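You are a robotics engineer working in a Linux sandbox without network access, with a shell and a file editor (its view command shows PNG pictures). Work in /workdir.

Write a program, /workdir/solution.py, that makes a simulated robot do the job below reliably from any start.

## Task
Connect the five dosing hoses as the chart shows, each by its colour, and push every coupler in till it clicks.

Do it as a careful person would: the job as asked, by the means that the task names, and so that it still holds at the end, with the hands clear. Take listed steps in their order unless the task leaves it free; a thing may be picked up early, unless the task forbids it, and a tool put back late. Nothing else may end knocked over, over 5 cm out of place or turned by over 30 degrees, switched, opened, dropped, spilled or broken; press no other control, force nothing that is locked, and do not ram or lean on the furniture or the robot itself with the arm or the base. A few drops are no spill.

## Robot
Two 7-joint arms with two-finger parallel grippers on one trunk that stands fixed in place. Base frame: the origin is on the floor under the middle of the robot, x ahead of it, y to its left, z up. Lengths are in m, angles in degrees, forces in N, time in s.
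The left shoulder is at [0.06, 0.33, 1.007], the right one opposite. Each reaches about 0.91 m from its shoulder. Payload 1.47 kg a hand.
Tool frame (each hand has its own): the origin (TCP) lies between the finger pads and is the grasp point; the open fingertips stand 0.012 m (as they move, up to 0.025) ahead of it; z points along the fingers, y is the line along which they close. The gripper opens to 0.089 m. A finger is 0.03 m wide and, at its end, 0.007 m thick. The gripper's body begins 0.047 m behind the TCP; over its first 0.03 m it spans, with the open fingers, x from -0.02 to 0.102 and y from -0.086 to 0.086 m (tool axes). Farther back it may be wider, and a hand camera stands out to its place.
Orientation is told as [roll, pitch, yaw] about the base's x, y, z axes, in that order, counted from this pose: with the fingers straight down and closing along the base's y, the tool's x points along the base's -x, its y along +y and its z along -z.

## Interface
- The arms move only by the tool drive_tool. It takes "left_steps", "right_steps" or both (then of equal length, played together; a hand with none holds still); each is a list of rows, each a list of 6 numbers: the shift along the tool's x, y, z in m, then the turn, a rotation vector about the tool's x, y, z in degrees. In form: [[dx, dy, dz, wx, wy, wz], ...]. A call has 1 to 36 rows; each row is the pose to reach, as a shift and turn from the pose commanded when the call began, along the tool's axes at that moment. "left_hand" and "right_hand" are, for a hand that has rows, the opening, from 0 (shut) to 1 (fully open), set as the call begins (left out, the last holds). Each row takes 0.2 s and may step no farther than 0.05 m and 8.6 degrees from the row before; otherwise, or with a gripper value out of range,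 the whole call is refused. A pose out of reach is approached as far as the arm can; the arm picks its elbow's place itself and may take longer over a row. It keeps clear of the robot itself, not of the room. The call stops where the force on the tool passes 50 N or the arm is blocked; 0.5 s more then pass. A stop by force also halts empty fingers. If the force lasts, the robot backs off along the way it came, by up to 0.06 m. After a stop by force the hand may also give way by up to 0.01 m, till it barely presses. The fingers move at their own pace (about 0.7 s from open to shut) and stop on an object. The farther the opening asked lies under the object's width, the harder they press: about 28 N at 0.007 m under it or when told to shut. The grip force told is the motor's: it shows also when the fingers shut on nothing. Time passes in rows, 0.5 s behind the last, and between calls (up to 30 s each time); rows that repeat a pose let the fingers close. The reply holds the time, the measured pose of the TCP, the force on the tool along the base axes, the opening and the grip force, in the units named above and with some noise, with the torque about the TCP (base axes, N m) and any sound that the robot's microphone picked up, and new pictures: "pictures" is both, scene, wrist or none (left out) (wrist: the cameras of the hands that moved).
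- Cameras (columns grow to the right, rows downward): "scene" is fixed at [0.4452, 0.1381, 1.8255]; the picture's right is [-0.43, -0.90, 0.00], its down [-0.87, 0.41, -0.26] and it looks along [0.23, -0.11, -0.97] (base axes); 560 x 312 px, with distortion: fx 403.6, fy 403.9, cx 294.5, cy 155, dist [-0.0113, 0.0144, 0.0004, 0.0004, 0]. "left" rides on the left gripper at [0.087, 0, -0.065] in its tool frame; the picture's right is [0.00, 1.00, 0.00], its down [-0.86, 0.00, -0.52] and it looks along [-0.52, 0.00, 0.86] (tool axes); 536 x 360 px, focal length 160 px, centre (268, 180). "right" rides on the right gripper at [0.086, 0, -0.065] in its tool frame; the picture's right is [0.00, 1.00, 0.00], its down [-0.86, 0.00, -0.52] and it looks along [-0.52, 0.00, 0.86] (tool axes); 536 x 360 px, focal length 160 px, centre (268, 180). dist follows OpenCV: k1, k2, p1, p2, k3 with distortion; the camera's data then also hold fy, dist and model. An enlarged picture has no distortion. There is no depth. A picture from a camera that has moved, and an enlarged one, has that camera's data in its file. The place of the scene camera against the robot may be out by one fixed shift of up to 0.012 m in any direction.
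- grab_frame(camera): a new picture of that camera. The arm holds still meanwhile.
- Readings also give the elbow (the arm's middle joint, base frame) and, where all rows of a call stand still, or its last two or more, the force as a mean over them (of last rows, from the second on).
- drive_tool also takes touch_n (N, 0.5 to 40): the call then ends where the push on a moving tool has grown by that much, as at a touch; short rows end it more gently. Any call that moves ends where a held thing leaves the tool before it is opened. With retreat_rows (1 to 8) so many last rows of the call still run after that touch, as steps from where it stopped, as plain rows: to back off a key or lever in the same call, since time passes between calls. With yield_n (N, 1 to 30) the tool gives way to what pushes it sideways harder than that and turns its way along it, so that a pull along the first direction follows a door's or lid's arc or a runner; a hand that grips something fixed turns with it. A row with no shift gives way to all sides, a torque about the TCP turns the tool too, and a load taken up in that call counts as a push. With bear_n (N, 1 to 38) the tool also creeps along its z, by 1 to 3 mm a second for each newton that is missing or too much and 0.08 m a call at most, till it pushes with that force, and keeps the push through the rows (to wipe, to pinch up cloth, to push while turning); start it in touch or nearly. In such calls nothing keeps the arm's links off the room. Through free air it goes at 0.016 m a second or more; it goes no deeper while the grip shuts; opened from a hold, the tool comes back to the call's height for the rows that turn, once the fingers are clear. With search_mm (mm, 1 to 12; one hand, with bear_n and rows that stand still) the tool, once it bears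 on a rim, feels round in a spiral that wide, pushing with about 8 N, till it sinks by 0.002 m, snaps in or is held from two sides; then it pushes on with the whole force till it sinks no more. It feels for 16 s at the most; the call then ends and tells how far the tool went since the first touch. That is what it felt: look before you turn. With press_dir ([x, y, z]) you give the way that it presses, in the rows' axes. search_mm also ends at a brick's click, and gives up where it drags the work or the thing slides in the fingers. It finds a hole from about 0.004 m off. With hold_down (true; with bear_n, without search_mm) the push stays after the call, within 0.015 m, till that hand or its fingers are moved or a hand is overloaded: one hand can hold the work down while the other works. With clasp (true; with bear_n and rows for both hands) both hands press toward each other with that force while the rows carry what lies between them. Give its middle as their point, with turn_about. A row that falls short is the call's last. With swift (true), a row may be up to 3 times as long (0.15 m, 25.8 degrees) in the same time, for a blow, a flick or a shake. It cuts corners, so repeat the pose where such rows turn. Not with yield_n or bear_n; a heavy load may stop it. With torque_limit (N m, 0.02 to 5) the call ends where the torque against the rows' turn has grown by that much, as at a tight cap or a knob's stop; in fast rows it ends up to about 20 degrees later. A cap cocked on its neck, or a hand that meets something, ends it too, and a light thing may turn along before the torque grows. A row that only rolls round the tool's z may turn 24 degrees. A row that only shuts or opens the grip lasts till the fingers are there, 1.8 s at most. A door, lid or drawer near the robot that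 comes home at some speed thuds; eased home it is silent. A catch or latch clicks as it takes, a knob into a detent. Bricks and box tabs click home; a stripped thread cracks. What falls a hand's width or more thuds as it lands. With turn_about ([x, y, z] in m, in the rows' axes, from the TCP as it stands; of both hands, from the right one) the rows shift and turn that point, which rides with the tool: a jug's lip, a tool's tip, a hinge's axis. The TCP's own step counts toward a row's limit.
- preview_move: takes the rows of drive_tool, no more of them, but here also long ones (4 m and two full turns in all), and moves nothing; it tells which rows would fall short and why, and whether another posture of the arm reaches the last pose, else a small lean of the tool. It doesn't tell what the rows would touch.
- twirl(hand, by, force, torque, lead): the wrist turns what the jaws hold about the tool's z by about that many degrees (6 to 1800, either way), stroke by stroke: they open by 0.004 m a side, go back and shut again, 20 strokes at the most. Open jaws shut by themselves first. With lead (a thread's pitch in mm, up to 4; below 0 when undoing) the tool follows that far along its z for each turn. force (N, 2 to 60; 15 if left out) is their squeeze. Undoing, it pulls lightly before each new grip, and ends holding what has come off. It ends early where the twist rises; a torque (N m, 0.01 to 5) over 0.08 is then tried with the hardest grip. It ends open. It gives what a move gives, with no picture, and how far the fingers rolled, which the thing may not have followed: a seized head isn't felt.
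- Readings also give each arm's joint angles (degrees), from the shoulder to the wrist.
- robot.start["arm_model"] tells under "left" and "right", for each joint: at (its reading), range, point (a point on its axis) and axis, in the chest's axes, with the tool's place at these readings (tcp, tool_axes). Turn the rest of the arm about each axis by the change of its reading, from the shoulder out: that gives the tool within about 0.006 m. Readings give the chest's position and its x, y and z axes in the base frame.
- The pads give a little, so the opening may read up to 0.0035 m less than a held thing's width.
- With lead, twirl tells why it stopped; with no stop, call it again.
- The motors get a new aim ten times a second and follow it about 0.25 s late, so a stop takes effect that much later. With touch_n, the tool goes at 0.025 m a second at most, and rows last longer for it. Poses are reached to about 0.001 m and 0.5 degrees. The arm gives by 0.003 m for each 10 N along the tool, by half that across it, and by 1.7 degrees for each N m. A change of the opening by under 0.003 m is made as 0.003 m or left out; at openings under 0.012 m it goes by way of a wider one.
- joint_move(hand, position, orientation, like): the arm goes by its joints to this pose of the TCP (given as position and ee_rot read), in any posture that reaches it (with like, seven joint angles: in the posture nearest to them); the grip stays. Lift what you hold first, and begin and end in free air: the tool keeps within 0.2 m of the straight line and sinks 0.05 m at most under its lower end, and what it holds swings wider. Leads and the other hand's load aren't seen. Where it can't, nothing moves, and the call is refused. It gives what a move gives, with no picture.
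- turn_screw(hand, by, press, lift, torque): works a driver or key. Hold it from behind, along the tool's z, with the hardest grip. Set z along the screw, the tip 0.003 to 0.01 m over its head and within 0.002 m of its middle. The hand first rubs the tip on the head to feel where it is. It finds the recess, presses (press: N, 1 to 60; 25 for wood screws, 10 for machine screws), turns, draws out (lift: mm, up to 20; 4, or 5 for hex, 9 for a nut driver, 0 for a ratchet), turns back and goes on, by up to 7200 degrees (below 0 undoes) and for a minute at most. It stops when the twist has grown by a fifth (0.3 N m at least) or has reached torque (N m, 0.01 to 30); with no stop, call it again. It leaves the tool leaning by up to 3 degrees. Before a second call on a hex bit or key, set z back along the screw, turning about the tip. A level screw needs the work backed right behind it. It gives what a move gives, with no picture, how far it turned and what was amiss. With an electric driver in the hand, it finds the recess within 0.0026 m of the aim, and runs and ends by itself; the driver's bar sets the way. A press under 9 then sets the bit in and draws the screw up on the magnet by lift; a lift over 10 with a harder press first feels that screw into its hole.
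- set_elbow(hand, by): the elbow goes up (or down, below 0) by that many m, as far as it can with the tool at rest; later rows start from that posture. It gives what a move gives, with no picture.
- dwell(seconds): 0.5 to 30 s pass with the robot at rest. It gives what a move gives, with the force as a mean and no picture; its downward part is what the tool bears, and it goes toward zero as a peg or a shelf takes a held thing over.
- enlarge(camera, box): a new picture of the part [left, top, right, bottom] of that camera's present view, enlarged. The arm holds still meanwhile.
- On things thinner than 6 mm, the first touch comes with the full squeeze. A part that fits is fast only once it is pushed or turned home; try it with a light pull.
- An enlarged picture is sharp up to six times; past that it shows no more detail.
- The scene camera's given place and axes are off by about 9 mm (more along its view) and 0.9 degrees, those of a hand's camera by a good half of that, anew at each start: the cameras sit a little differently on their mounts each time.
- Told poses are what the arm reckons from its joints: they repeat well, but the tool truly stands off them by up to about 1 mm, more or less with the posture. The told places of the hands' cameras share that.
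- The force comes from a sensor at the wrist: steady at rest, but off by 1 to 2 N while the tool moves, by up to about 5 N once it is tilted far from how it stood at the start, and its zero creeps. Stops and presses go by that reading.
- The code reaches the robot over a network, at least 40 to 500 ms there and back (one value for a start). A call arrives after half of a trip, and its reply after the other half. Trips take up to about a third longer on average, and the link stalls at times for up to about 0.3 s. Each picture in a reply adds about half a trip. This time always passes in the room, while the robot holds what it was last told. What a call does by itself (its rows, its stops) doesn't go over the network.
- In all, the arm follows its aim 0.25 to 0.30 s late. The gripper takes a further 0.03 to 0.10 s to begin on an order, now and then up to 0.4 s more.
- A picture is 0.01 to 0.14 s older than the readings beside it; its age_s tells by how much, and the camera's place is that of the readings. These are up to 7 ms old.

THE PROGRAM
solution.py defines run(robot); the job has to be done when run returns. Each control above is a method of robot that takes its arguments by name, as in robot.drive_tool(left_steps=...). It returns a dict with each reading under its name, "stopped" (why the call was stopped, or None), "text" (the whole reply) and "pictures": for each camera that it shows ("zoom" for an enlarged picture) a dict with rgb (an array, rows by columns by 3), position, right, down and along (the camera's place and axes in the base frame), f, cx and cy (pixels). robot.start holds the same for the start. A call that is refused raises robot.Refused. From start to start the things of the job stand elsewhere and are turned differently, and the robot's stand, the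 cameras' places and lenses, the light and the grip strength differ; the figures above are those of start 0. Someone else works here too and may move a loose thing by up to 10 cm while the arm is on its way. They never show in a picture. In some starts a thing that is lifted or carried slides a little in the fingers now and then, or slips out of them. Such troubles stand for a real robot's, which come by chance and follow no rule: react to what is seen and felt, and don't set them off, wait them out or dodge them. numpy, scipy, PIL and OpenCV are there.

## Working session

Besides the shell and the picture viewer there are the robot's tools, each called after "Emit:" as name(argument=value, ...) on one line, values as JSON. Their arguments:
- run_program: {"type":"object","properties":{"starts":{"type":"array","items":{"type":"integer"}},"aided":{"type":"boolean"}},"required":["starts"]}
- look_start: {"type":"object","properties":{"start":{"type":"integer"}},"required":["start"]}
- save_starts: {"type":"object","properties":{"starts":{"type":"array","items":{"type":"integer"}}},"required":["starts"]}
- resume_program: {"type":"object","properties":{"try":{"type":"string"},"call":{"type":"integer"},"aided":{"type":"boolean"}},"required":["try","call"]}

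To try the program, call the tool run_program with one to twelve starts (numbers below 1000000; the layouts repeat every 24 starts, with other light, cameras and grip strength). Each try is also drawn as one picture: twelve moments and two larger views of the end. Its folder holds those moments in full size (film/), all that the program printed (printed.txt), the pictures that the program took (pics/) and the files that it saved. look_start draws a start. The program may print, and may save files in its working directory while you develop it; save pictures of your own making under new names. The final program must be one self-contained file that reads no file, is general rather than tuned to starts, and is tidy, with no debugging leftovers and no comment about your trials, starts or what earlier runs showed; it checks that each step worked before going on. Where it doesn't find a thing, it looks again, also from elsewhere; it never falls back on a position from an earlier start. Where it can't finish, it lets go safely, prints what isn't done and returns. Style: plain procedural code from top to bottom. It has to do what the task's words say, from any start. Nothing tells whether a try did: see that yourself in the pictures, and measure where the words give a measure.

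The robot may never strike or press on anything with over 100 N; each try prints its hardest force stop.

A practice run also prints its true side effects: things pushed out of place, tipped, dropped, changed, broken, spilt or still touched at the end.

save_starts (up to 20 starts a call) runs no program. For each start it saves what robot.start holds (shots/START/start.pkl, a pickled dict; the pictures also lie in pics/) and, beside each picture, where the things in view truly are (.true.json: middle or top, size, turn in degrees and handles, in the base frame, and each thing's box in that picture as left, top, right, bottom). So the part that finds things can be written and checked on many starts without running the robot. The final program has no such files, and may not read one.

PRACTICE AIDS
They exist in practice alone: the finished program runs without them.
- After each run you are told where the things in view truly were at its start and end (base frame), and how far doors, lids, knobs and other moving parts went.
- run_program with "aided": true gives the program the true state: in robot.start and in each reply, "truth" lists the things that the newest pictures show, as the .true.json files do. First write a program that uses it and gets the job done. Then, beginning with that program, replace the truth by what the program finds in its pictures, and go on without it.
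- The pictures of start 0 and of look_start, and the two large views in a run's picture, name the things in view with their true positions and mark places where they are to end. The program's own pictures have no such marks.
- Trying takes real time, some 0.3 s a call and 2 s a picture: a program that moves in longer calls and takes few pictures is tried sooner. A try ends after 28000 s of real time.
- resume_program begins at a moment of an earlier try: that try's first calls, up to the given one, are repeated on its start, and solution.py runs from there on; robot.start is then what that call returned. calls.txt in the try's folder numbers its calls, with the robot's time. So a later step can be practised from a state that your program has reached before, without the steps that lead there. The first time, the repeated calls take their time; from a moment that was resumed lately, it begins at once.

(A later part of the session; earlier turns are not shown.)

```bash
cd /workdir && cat src/e_act.py
```

```text
# ---------------------------------------------------------------- taking a coupler

def crowding(points, pictures, colour):
    """For rows of points, how many lie on a hose or coupler of another colour in every picture."""
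    others = [np.any([colour_mask(picture, hues) for other, hues in HUES.items() if other != colour], 0)
              for picture in pictures]
    return np.min([sample(np.float32(mask), project(picture, points)) for mask, picture in zip(others, pictures)], 0).sum(-1)


def grip_place(coupler, frames, depth):
    return coupler['centre'] - GRIP_OFFSET * coupler['axis'] - (FINGER_END - depth) * frames[..., 2]


def plan_grip(hand, coupler, pictures, colour, lean_costs):
    """The best way to take a coupler by its hexagon: tool axes, how far the fingertips pass its axis, and a cost."""
    centre, axis = coupler['centre'], coupler['axis']
    sides = turn(axis, np.arange(0, 360, 7.5)) @ axes_along(axis)[:, 0]
    options = [(grip_frame(axis, side, lean), lean) for side in sides[sides[:, 2] > -0.25] for lean in lean_costs]
    frames, leans = (np.array(column) for column in zip(*options))
    depths, rooms = np.full(len(frames), np.nan), np.zeros(len(frames))
    for depth in np.arange(0.009, -0.0025, -0.001):
        todo = np.flatnonzero(np.isnan(depths))
        places = grip_place(coupler, frames[todo], depth)
        table, things = hand_clearance(places, frames[todo], PICK_GAP)
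        things = np.minimum(things, hand_clearance(places - 0.03 * frames[todo, :, 2], frames[todo], PICK_GAP)[1])
        fits = (table > 0.0002) & (things > 0.002)
        depths[todo[fits]], rooms[todo[fits]] = depth, things[fits]
    if np.isnan(depths).all():
        return dict(cost=np.inf)
    frames, leans, rooms, depths = (values[np.isfinite(depths)] for values in (frames, leans, rooms, depths))
    places = grip_place(coupler, frames, depths[:, None])
    joints, strain = inverse(hand, places, frames)
    strain = np.maximum(strain, inverse(hand, places - 0.05 * frames[:, :, 2], frames)[1])
    swept = np.array(np.meshgrid([-0.014, 0, 0.014], [-0.018, -0.012, 0.012, 0.018], [0.023, 0.018, 0.01, 0, -0.015, -0.03]))
    in_way = crowding(places[:, None] + swept.reshape(3, -1).T @ frames.transpose(0, 2, 1), pictures, colour)
    swing = np.array([swing_between(frame, grip_frame(-Z, -X, lean)) for frame, lean in zip(frames, leans)])
    costs = (strain + [lean_costs[lean] for lean in leans] + 2.5 * (1 - depths / 0.009) ** 2
             + np.clip(1 - rooms / 0.008, 0, 1) + np.minimum(0.25 * in_way, 2) + swing / 250
             + 0.5 * (np.abs(joints[:, 5]) < 12) + np.clip(1 - forearm_clearance(hand, joints) / 0.015, 0, None) * 6)
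    for place, frame in S['tried']:
        costs += (np.linalg.norm(place - centre) < 0.01) * (angle_between(frames[:, :, 2], frame[:, 2]) < 10)
    best = costs.argmin()
    return dict(hand=hand, frame=frames[best], depth=depths[best], cost=costs[best])


def seen_from(pose, coupler):
    place, frame = pose
    return placed(frame.T @ (coupler['centre'] - place), frame.T @ coupler['axes'])


def held_coupler(hand):
    """The held coupler's pose in the room."""
    (place, frame), held = tool_pose(hand), S['held'][hand]
    return placed(place + frame @ held['centre'], frame @ held['axes'])


def fit_held(picture, colour, coupler, frame):
    """The pose of a coupler between the fingers, where it may have slid or tipped."""
    def fit(start):
        return fit_edges([picture], colour, start, frame, [0.002, 0.0008, 0.002], [1.2, 4, 2])
    fits = [fit(placed(coupler['centre'], turn(frame[:, 1], tip) @ coupler['axes'])) for tip in (0, -9, 9)]
    fits.append(fit(max(fits, key=lambda fit: fit['edges'])))
    return max(fits, key=lambda fit: fit['edges'])


def check_hold(hand, colour):
    """Feels that the coupler is still between the fingers and sees how it sits there."""
    if not 0.013 < S['now'][hand + '_finger_gap'] < 0.0205:
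        raise RuntimeError('the %s coupler is not between the fingers' % colour)
    coupler, pose = held_coupler(hand), tool_pose(hand)
    coupler = fit_held(close_picture(hand, coupler['centre'], 4), colour, coupler, pose[1])
    if coupler['edges'] < 15 or coupler['match'] < 0.3:
        raise RuntimeError('the %s coupler does not sit in the fingers as it should' % colour)
    S['held'][hand] = seen_from(pose, coupler)


def fingers_short(held):
    """How far the fingers end short of the front of the hexagon."""
    return (held['centre'] - [-0.015, 0, FINGER_END]) @ held['axis'] + BODY_FRONT


def well_held(held, depth):
    """Whether the fingers pass the coupler's axis by that much and leave its nose free to go all the way in."""
    passed = (FINGER_END * Z - held['centre']) @ np.cross(Y, held['axis'])
    return passed > depth and 0.0005 < fingers_short(held) < 0.02 and -0.05 < held['axis'][2] < 0.65


def take(grip, colour, coupler, least_depth):
    """Shuts the fingers on the hexagon of a coupler."""
    hand, frame = grip['hand'], grip['frame']
    use(hand)
    if abs(S['now'][hand + '_finger_gap'] - PICK_GAP) > 0.002:
        set_gap(hand, PICK_GAP)
    ready = grip_place(coupler, frame, grip['depth']) - 0.05 * frame[:, 2]
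    travel(hand, ready, frame)
    picture = close_picture(hand, coupler['centre'], 3)
    again = settled(fit_edges([picture], colour, coupler, np.eye(3), [0.001, 0.001, 0.0005], [1, 1, 1]))
    if certainty(again) < 1.15:
        raise RuntimeError('the %s coupler no longer lies where it was' % colour)
    place = grip_place(again, frame, grip['depth'])
    S['tried'].append((coupler['centre'], frame))
    glide(hand, place - 0.022 * frame[:, 2], frame)
    glide(hand, place + 0.002 * frame[:, 2], frame, stride=0.003, touch_n=3)
    if grip['depth'] + (tool_pose(hand)[0] - place) @ frame[:, 2] < least_depth:
        glide(hand, ready)
        raise RuntimeError('the fingers met something beside the %s coupler' % colour)
    if not 0.014 < set_gap(hand, 0) < 0.0205:
        let_go(hand)
        raise RuntimeError('the fingers missed the %s coupler' % colour)
    S['held'][hand] = seen_from(tool_pose(hand), again)
    S['held'][hand]['centre'][1] = 0


def lift(hand, height):
    if glide(hand, tool_pose(hand)[0] + height * Z, stride=0.004, touch_n=20)['stopped']:
        raise RuntimeError('the coupler did not come up with the fingers')


def let_go(hand):
    set_gap(hand, RELEASE_GAP)
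    S['held'].pop(hand, None)
    place, frame = tool_pose(hand)
    glide(hand, place - 0.04 * frame[:, 2] + 0.005 * Z, stride=0.02)


def put_down(hand, colour, pictures, draw):
    """Lays the held coupler, turned as it was taken, on a clear part of the table's front; returns where.

    A loose hose is drawn after its coupler rather than pushed, and one that is plugged in is left slack."""
    (taken, frame), held, centre = S['tried'][-1], S['held'][hand], held_coupler(hand)['centre']
    axis = frame @ held['axis']
    fixed = [S['sockets'][index] for index in S['chart'][colour] if index in S['plugged']]
    way = np.sign(fixed[0][1] - taken[1] if fixed else axis[1])
    y = taken[1] if fixed else centre[1] + draw * way
    low, high = S['foot'][1] + TABLE[:, 1]
    rest = S['foot'][2] + FLAT_RADIUS + (NOSE_END - FLAT_RADIUS) * abs(axis[2])
    spots = np.array([[S['foot'][0] - back, along, rest] for back in np.arange(0.075, 0.165, 0.01)
                      for along in np.clip(y + way * np.arange(-0.04, 0.121, 0.02), low + 0.04, high - 0.04)])
    places, frames = spots - frame @ held['centre'], np.tile(frame, (len(spots), 1, 1))
    from_above = np.tile(grip_frame(axis, Z - 0.01 * X, 10), (len(spots), 1, 1))
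    joints, strain = inverse(hand, places, frames)
    room = np.min([hand_clearance(places, frames, RELEASE_GAP)[1], forearm_clearance(hand, joints),
                   hand_clearance(grip_place(dict(centre=spots, axis=axis), from_above, 0.005), from_above, PICK_GAP)[1]], 0)
    around = np.array(np.meshgrid(*[np.arange(-0.024, 0.025, 0.004)] * 2, [S['foot'][2] + 0.004 - rest])).reshape(3, -1).T
    costs = (strain + np.abs(spots[:, 1] - y) / 0.05 + np.clip(1 - room / 0.012, 0, None) * 3
             + np.minimum(crowding(spots[:, None] + around, pictures, colour) / 4, 2.5))
    best = costs.argmin()
    glide(hand, tool_pose(hand)[0] + 0.01 * Z - max(0, centre[0] - S['foot'][0] + 0.08) * X, stride=0.02)
    travel(hand, places[best] + 0.03 * Z, frame, stray=0.04)
    glide(hand, places[best] - 0.006 * Z, stride=0.003, touch_n=3)
    let_go(hand)
    return spots[best]


# ---------------------------------------------------------------- plugging it in

def plug_frame(hand, socket, held):
    """Tool axes that set a held coupler upright in a socket, from the front where the arm has room, and their cost."""
    ahead = unit(Z - held['axis'][2] * held['axis'])
    in_hand = np.array([held['axis'], ahead, np.cross(held['axis'], ahead)])
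    headings = np.arange(-45, 46, 5.0)
    frames = turn(Z, headings) @ np.column_stack([-Z, X, -Y]) @ in_hand
    places = socket + BODY_FRONT * Z - frames @ held['centre']
    joints, strain = inverse(hand, places, frames)
    room = np.min(hand_clearance(places + 0.012 * Z, frames, RELEASE_GAP), 0)
    costs = (strain + 0.4 * (headings / 45) ** 2 + np.clip(1 - room / 0.015, 0, None) * 3
             + np.clip(1 - forearm_clearance(hand, joints) / 0.03, 0, None) ** 2 * 8)
    return frames[costs.argmin()], costs.min()


def plugging_leans(hand, coupler, socket):
    """Leans of the fingers with which this hand could plug the coupler in, and what each costs.

    A coupler that its hose holds up tips back between the fingers as it is lifted."""
    tip = 5 if coupler['axis'][2] < -0.2 else 0
    costs = {}
    for lean in (10, 16, 22, 28):
        axis = turn(Y, lean - tip) @ -X
        cost = plug_frame(hand, socket, dict(centre=GRIP_OFFSET * axis + 0.018 * Z, axis=axis))[1]
        if cost < 4:
            costs[lean] = cost + abs(lean - tip - 10) / 30
    return costs


def carry(hand, index, upright, slant):
    """Takes the held coupler low along the front of the station, sets it nearly upright, and stops short of its socket.

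    It slants toward its hose and toward the front, so that a free end swings out over the open table."""
    socket, held, start, now = S['sockets'][index], S['held'][hand], held_coupler(hand), tool_pose(hand)
    side = np.sign(start['centre'][1] - socket[1] - 0.2 * start['axis'][1])
    slanted = turn(unit([0.87 * np.sign(start['axis'][1]), -0.5, 0]), slant) @ upright
    height = NOSE_END + (0.022 if index < len(CAN_HUES) else 0.012)
    options = [(socket + [-back, aside * side, height], frame, 15 * (back - 0.05) + 0.8 * (aside < 0) + extra)
               for aside in (0.06, -0.06) for back in (0.05, 0.07) for frame, extra in ((slanted, 0), (upright, 1.5))]
    stops, frames, costs = (np.array(column) for column in zip(*options))
    joints, strain = inverse(hand, stops - frames @ held['centre'], frames)
    best = (costs + strain + np.clip(1 - arm_clearance(hand, joints, PICK_GAP) / 0.015, 0, None) * 3).argmin()
    stop, frame = stops[best], frames[best]
    lane = np.array([np.clip(start['centre'][0], socket[0] - 0.13, socket[0] - 0.07), *stop[1:]])
    frames = np.array([between(now, (now[0], frame), share)[1] for share in (0.65, 0.5, 0.35, 0.8)])
    places = lane - frames @ held['centre']
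    best = (inverse(hand, places, frames)[1] + [0, 0.2, 0.4, 0.4]).argmin()
    travel(hand, places[best], frames[best], stray=0.03)
    travel(hand, stop - frame @ held['centre'], frame, stray=0.02)
    if np.linalg.norm(S['now'][hand + '_ft_force']) > 12:
        raise RuntimeError('the hose is caught')


def sight_socket(hand, index):
    """The socket's place as seen from where the hand waits; None if its can has been moved, whose new place is noted."""
    known = S['sockets'][index]
    picture = close_picture(hand, known, 2.5)
    ways = unit(rays(picture, socket_pixels(picture, known[2], known[:2] - 0.02, known[:2] + 0.02)[:, :2]))
    spots = picture['position'] + ways * (ways @ (known - picture['position']))[:, None]
    misses = np.linalg.norm(spots - known, axis=1)
    if np.any(misses < 0.004):
        return spots[misses.argmin()]
    spot = can_socket(wide_picture(hand), index) if index < len(CAN_HUES) else None
    if spot is None or np.linalg.norm(spot - known) < 0.004:
        return known.copy()
    S['sockets'][index] = spot
    return None


def set_nose(hand, socket):
    """Brings the nose to the socket along the camera's line of sight, the one way in which its place is least sure.

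    Returns the upward force that the wrist read just before the touch."""
    held = S['held'][hand]
    frame, tip = plug_frame(hand, socket, held)[0], held['centre'] + NOSE_END * held['axis']
    picture, pose = S['lens'][hand]
    sight = frame @ (tip - pose[1].T @ (picture['position'] - pose[0]))
    place, way = socket - frame @ tip, sight / -sight[2]
    glide(hand, place - 0.009 * way, frame, stride=0.02)
    idle = S['now'][hand + '_ft_force'][2]
    glide(hand, place + 0.003 * way, frame, stride=0.0015, touch_n=2.5)
    return idle


def clicked(reply):
    return any(line.startswith('heard') and ('snap' in line or 'click' in line) for line in reply['text'].split('\n'))


def push(hand, force, stride):
    """Pushes straight down till that force is reached; true if the coupler was heard to click."""
    return clicked(glide(hand, tool_pose(hand)[0] - 35 * stride * Z, stride=stride, touch_n=force))


def nose_depth(hand, socket):
    return socket[2] + NOSE_END - held_coupler(hand)['centre'][2]


def find_hole(hand, socket, width):
    """Lets the nose down into the socket, feeling round for it if the nose stands on the rim; true if it clicked."""
    rim = max(nose_depth(hand, socket), 0)
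    heard = push(hand, 7, 0.0015)
    if nose_depth(hand, socket) > rim + 0.0018:
        return heard
    return clicked(note(S['robot'].drive_tool(**{hand + '_steps': [[0.0] * 6] * 3}, bear_n=10, search_mm=width,
                                              press_dir=(tool_pose(hand)[1].T @ -Z).tolist())))


def press_home(hand, socket):
    """Pushes a coupler whose nose is in the socket; true if it clicked. A fresh grip lets one that binds right itself."""
    if nose_depth(hand, socket) < 0.003:
        return False
    if push(hand, 25, 0.0015):
        return True
    if nose_depth(hand, socket) > 0.007:
        set_gap(hand, 0.022)
        set_gap(hand, 0)
    return push(hand, 32, 0.0015)


def holds(hand, idle):
    """Tries the coupler with a light pull, unless the hand pulls on it already."""
    start, pull = tool_pose(hand)[0], max(0.0, idle - S['now'][hand + '_ft_force'][2])
    if pull > 2.5:
        return True
    reply = glide(hand, start + 0.02 * Z, stride=0.001, touch_n=4 - pull)
    return bool(reply['stopped']) and tool_pose(hand)[0][2] - start[2] < 0.003


def plug_in(hand, colour, index):
    for _ in range(3):
        frame, cost = plug_frame(hand, S['sockets'][index], S['held'][hand])
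        if cost > 6:
            raise RuntimeError('the %s arm has no room at the socket with this grip' % hand)
        carry(hand, index, frame, 12 if len(open_sockets(colour)) == 2 else 0)
        socket = sight_socket(hand, index)
        if socket is not None:
            break
    else:
        raise RuntimeError('the can does not stay in its place')
    for width in (5, 7, 10):
        check_hold(hand, colour)
        if not well_held(S['held'][hand], -0.002):
            raise RuntimeError('the %s coupler has slid in the fingers' % colour)
        idle = set_nose(hand, socket)
        if (find_hole(hand, socket, width) or press_home(hand, socket)) and holds(hand, idle):
            S['plugged'][index] = colour
            S['sockets'][index, :2] = (socket[:2] + held_coupler(hand)['centre'][:2]) / 2
            return let_go(hand)
        lift(hand, max(0.002, nose_depth(hand, socket) + 0.012))
    raise RuntimeError('the %s coupler did not click in' % colour)
```

```bash
cd /workdir && cat src/b_move.py src/d_task.py
```

```text
def note(reply):
    S['now'].update(reply)
    return reply


def tool_pose(hand):
    return np.array(S['now'][hand + '_position'], float), tool_frame(*S['now'][hand + '_ee_rot'])


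@lru_cache
def hand_spheres(gap):
    """Spheres (x, y, z, radius) in the tool frame along the edges of fingers, linkage, body and camera."""
    half = gap / 2
    finger = [[0.015, half, FINGER_END, 0], [0.015, half + 0.007, FINGER_END, 0], [0.015, half + 0.007, 0.016, 0],
              [0.015, half + 0.013, 0.014, 0], [0.015, half + 0.016, -0.022, 0.001],
              [0.019, 0.053 + 0.86 * min(half, 0.03), -0.045, 0.002], [0.022, 0.052, -0.065, 0.004],
              [0.04, 0.052, -0.15, 0.006]]
    edges = [np.multiply(finger, [x, y, 1, 1]) for x in (-1, 0, 1) for y in (-1, 1)]
    edges += [[[x, -0.052, -0.048, 0.003], [x, 0.052, -0.048, 0.003]] for x in (-0.022, 0.022)]
    edges += [[[-0.057, y, -0.086, 0.005], [-0.057, y, -0.122, 0.005]] for y in (-0.03, 0, 0.03)]
    edges += [[[0.04, 0, -0.1, 0.012], [0.094, 0, -0.083, 0.024]], [[0, 0, -0.16, 0.052], [0, 0, -0.27, 0.052]]]
    spheres = []
    for edge in edges:
        for a, b in zip(np.array(edge[:-1]), np.array(edge[1:])):
            spheres += list(np.linspace(a, b, 2 + int(np.linalg.norm(b - a) / (0.012 + 3 * a[3]))))
    return np.unique(np.round(spheres, 5), axis=0)


def fixture_boxes():
    boxes = list(S['foot'] + FIXTURES)
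    for socket in S['sockets'][:2]:
        boxes += list(socket + CAN_BOXES) if np.isfinite(socket).all() else []
    return boxes


def box_distance(points, boxes):
    """How far points lie from the nearest box; below zero inside one."""
    nearest = np.full(np.shape(points)[:-1], np.inf)
    for low, high in boxes:
        out = np.maximum(low - points, points - high)
        nearest = np.minimum(nearest, np.linalg.norm(np.maximum(out, 0), axis=-1) + np.minimum(out.max(-1), 0))
    return nearest


def clearance(points, radii):
    """For each row of spheres, the room to the table and the room to the things on it."""
    things = fixture_boxes() + [S['sockets'][i] + PLUGGED_BOX for i in S['plugged']]
    return ((box_distance(points, [S['foot'] + TABLE]) - radii).min(-1), (box_distance(points, things) - radii).min(-1))


def hand_clearance(places, frames, gap, held=None):
    spheres = hand_spheres(gap)
    if held:
        spheres = np.vstack([spheres, [*held['centre'] + (NOSE_END - 0.004) * held['axis'], 0.004]])
    return clearance(np.reshape(places, (-1, 1, 3)) + spheres[:, :3] @ np.reshape(frames, (-1, 3, 3)).transpose(0, 2, 1),
                     spheres[:, 3])


def forearm_clearance(hand, joints):
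    points, axes = forward(hand, joints)[2:]
    wrist = points[:, 5:6] + axes[:, 5:6] * [[-0.03], [0.03]]
    return np.min(clearance(np.hstack([wrist, np.linspace(points[:, 5], points[:, 3], 5, axis=1)]), 0.052), 0)


def arm_clearance(hand, joints, gap):
    if 'foot' not in S:
        return np.ones(len(joints))
    places, frames = forward(hand, joints)[:2]
    return np.min([*hand_clearance(places, frames, gap, S['held'].get(hand)), forearm_clearance(hand, joints)], 0)


def glide(hand, place, frame=None, gap=None, stride=0.04, **options):
    """A straight move of the tool; returns the reply."""
    start, axes = tool_pose(hand)
    swing = np.zeros(3) if frame is None else Rot.from_matrix(axes.T @ frame).as_rotvec(degrees=True)
    step = np.r_[axes.T @ (place - start), swing]
    count = int(min(35, 1 + max(np.linalg.norm(step[:3]) / stride, np.linalg.norm(swing) / 7)))
    rows = [(step * (i + 1) / count).tolist() for i in range(count)]
    if gap is not None:
        options[hand + '_hand'] = gap / FULL_GAP
    options[hand + '_steps'] = rows if 'touch_n' in options else rows + rows[-1:]
    reply = note(S['robot'].drive_tool(**options))
    if reply['stopped'] and 'touch_n' not in options:
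        raise RuntimeError('the %s hand met something: %s' % (hand, reply['stopped']))
    return reply


def set_gap(hand, gap):
    note(S['robot'].drive_tool(**{hand + '_steps': [[0.0] * 6] * 2, hand + '_hand': gap / FULL_GAP}))
    return S['now'][hand + '_finger_gap']


def shifted(hand, joints, place):
    """The posture with the TCP moved to a place by shoulder and elbow alone."""
    joints, free = np.array(joints, float), [0, 1, 3]
    for _ in range(8):
        (now,), _, (points,), (axes,) = forward(hand, joints)
        slope = np.cross(axes, now - points)[free]
        joints[free] += np.degrees(np.linalg.solve(slope @ slope.T + 1e-3 * np.eye(3), slope @ (place - now)))
    return np.clip(joints, *joint_limits(hand))


def hop(hand, goal, pose=None, stray=0.12, splits=3):
    """Goes by the joints to a posture, in as many hops as it takes to stay clear and near the straight line."""
    gap = S['now'][hand + '_finger_gap']
    path = np.linspace(S['now'][hand + '_joint angles'], goal, 15)
    places, frames = forward(hand, path)[:2]
    near = np.linalg.norm(places[:, None] - np.linspace(places[0], places[-1], 60), axis=2).min(1).max() < stray
    level = places[:, 2].min() > min(places[0, 2], places[-1, 2]) - min(0.03, stray / 2)
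    room = arm_clearance(hand, path, gap)
    if (near and level and room.min() > min(0.025, room[0] - 0.004, room[-1] - 0.004)) or not splits:
        if room.min() < min(0.001, room[0] - 0.003, room[-1] - 0.003):
            raise RuntimeError('no clear way for the %s arm' % hand)
        place, frame = pose or (places[-1], frames[-1])
        angles = Rot.from_matrix(frame @ TOOL_DOWN).as_euler('xyz', degrees=True)
        try:
            reply = note(S['robot'].joint_move(hand=hand, position=place.tolist(), orientation=angles.tolist(),
                                               like=goal.tolist()))
        except S['robot'].Refused:
            if not splits:
                return glide(hand, place, frame)
        else:
            if reply['stopped']:
                raise RuntimeError('the %s arm met something: %s' % (hand, reply['stopped']))
            return reply
    middles = [shifted(hand, path[7], (places[0] + places[-1]) / 2 + k * np.array([-0.006, 0, 0.012])) for k in range(8)]
    rooms = np.minimum(arm_clearance(hand, middles, gap), min(0.04, max(room[0], room[-1])))
    hop(hand, middles[rooms.argmax()], None, stray, splits - 1)
    return hop(hand, goal, pose, stray, splits - 1)


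def travel(hand, place, frame, stray=0.12):
    (goal,), (strain,) = inverse(hand, place, frame)
    if not np.isfinite(strain):
        raise RuntimeError('the %s arm does not reach %s' % (hand, np.round(place, 2)))
    hop(hand, goal, (np.array(place, float), frame), stray)


def facing(hand, place, pitch):
    """Tool axes that point straight away from the shoulder, raised by an angle from straight down, camera on top."""
    away = place - S['chest'] - S['arm_model'][hand]['point'][0]
    return tool_frame(0, pitch, 180 + np.degrees(np.arctan2(away[1], away[0])))


def park(hand):
    place = np.array([0.38, SIDE[hand] * 0.52, 1.06])
    if np.linalg.norm(tool_pose(hand)[0] - place) > 0.02:
        travel(hand, place, facing(hand, place, 15))


def use(hand):
    """Gets the other arm out of this one's way."""
    park('left' if hand == 'right' else 'right')


# ---------------------------------------------------------------- looking round

def survey_station():
    """Each hand looks at the sockets from several sides, till the row is found and its camera is checked against it."""
    pictures = []
    for hand in ('right', 'left'):
        use(hand)
        side = SIDE[hand]
        middle = S['foot'][1] + 0.57 if hand == 'left' else -0.2
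        for shift in (0.0, 0.1, -0.1, None):
            if shift is None:
                raise RuntimeError('the sockets of the dosing station were not found')
            for x, y, z, pitch, roll in ((0.62, -0.06, 1.0, 0, -95), (0.62, -0.02, 1.0, 0, 85),
                                         (0.66, -0.03, 1.02, 25, 0), (0.6, -0.06, 0.96, 72, 0)):
                place = np.array([x, middle + side * (y + shift), z])
                travel(hand, place, facing(hand, place, pitch) @ turn(Z, -side * roll))
                pictures.append(wide_picture(hand, corrected=False))
            if locate_station(pictures):
                break
        if hand == 'right':
            survey_chart()
    return [remounted(picture, S['mount'][picture['hand']]) for picture in pictures]


def survey_chart():
    for y, back, zoom in ((0.25, 0.13, 1.6), (0.35, 0.15, 1.6), (0.12, 0.15, 1.6), (0.25, 0.2, 1.2)):
        place = S['foot'] + [-back, y, 0.24]
        travel('right', place, facing('right', place, 66))
        S['chart'] = read_chart(close_picture('right', S['foot'] + [0.22, y, 0.19], zoom))
        if S['chart']:
            return
    raise RuntimeError('the chart could not be read')


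def survey_cans(indices):
    """Finds the sockets of these cans, each in two pictures that agree; returns the pictures."""
    use('left')
    pictures, seen = [], {index: [] for index in indices}
    for x, y in ((-0.10, 0.74), (-0.17, 0.72), (-0.12, 0.62), (-0.12, 0.84), (-0.21, 0.80), (-0.06, 0.70), (-0.06, 0.82)):
        place = S['foot'] + [x, y, 0.30]
        travel('left', place, facing('left', place, 25))
        pictures.append(wide_picture('left'))
        for index in list(seen):
            spot = can_socket(pictures[-1], index)
            if spot is None:
                continue
            seen[index].append(spot)
            alike = [other for other in seen[index] if np.linalg.norm(spot - other) < 0.004]
            if len(alike) > 1:
                S['sockets'][index] = np.mean(alike, 0)
                del seen[index]
        if not seen:
            return pictures
    raise RuntimeError('the socket of a can was not found')


def lying_ends(pictures, colour):
    """The places of the couplers of a hose that lies on the table, from left to right."""
    lying = coupler_spots(pictures, colour, lambda p: could_be_loose(p) and abs(p[2] - S['foot'][2] - FLAT_RADIUS) < 0.008)
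    ends = lying[:1] + [spot for spot in lying if np.linalg.norm(spot - lying[0]) > 0.15][:1]
    return sorted(ends, key=lambda spot: -spot[1])


def survey_hoses(pictures):
    """Notes for each socket roughly where the coupler lies that belongs there, and the length of each hose."""
    for colour, pair in S['chart'].items():
        ends = lying_ends(pictures, colour)
        for y in (0.75, 0.4, 0.05):
            if len(ends) < 2:
                point = S['foot'] + [-0.07, y, 0.02]
                pictures = pictures + look_at(handier(point), point, TOP_VIEWS)[0]
                ends = lying_ends(pictures, colour)
        S['length'][colour] = np.linalg.norm(ends[0] - ends[1]) - 0.046 if len(ends) == 2 else 0.3
        ends = ends or S['sockets'][pair] * [1, 1, 0] + [-0.1, 0, S['foot'][2]]
        S['guess'].update(zip(pair, (ends[0], ends[-1])))


def handier(*points):
    """The hand that has less far to reach."""
    def reach(hand):
        return np.linalg.norm(np.subtract(points, S['chest'] + S['arm_model'][hand]['point'][0]), axis=1).max()
    return min(SIDE, key=reach)


def vantage(hand, point, back, aside, up, pitch):
    """Takes the hand to a clear place in front of a point, from where its camera looks down at it."""
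    start = np.array([min(point[0] - back, S['foot'][0] - 0.07), point[1] + aside, max(point[2], S['foot'][2]) + up])
    places = start + np.outer(np.arange(12), 0.02 * Z)
    frames = np.array([facing(hand, place, pitch) for place in places])
    good = (inverse(hand, places, frames)[1] < 0.6) & (np.min(hand_clearance(places, frames, PICK_GAP), 0) > 0.04)
    travel(hand, places[good.argmax()], frames[good.argmax()])


def look_at(hand, point, views):
    """Wide and enlarged pictures of a place from several sides."""
    use(hand)
    wide, close = [], []
    for view in views:
        vantage(hand, point, *view)
        wide.append(wide_picture(hand))
        close.append(close_picture(hand, point, 3.5))
    return wide, close


def find_coupler(hand, colour, guess):
    """Looks for a loose coupler near a guess, then along the table; returns its pose and the wide pictures of it."""
    stations = sorted((S['foot'] + [-0.07, y, 0.02] for y in np.arange(0.03, 0.9, 0.2)), key=lambda p: abs(p[1] - guess[1]))
    looks = [(hand, guess, FRONT_VIEWS), (hand, guess, TOP_VIEWS)] + [(handier(p), p, TOP_VIEWS) for p in stations]
    aims = [guess]
    while looks:
        hand, point, views = looks.pop(0)
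        wide, close = look_at(hand, point, views)
        for spot in sorted(coupler_spots(wide, colour, could_be_loose), key=lambda p: np.linalg.norm(p - point))[:8]:
            near = np.linalg.norm(spot - point) < 0.08 and all(in_view(picture, spot, 60) for picture in close)
            coupler = measure_coupler(close, colour, spot) if near else outline_fits(wide, colour, spot)[0]
            if near and certainty(coupler) > 1.35 and could_be_loose(coupler['centre']):
                return settled(coupler), wide
            if coupler['match'] > 0.55 and len(aims) < 6 and np.linalg.norm(spot - aims, axis=1).min() > 0.03:
                aims.append(spot)
                hand = hand if abs(spot[1] - point[1]) < 0.15 else handier(spot)
                looks[:0] = [(hand, spot, FRONT_VIEWS), (hand, spot, TOP_VIEWS)]
                break
    raise RuntimeError('no loose %s coupler was found' % colour)


def settled(coupler):
    """A coupler that is seen to lie on the table lies level, and on a flat of its hexagon at the lowest."""
    centre, lowest = coupler['centre'], S['foot'][2] + FLAT_RADIUS
    if abs(coupler['axis'][2]) > 0.1 or centre[2] > lowest + 0.002:
        return coupler
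    levelling = Rot.align_vectors([unit(coupler['axis'] * [1, 1, 0])], [coupler['axis']])[0].as_matrix()
    return dict(coupler, **placed(np.r_[centre[:2], max(centre[2], lowest)], levelling @ coupler['axes']))


def seen_seated(pictures, index):
    """Whether the pictures show the coupler standing in its socket; a can may have been moved with it."""
    def in_socket(point):
        offset = point - S['sockets'][index] - BODY_FRONT * Z
        return np.linalg.norm(offset[:2]) < (0.12 if index < len(CAN_HUES) else 0.007) and -0.006 < offset[2] < 0.012
    return bool(coupler_spots(pictures, S['plugged'][index], in_socket))


def inspect_sockets():
    """Looks at every plugged socket again and strikes off those whose coupler is not there.

    A coupler hardly shows against a can of its own colour, so there the socket must be seen to be empty."""
    pictures = []
    for index in sorted(S['plugged'], reverse=True):
        socket = S['sockets'][index]
        for views in ((0.19, -0.06, 0.03, 45), (0.17, 0.06, 0.06, 35)), FRONT_VIEWS:
            if not seen_seated(pictures, index):
                pictures = look_at(handier(socket), socket, views)[0]
        empty = index >= len(CAN_HUES) or any(can_socket(picture, index) is not None for picture in pictures)
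        if empty and not seen_seated(pictures, index):
            del S['plugged'][index]
            S['guess'][index] = socket + BODY_FRONT * Z
```

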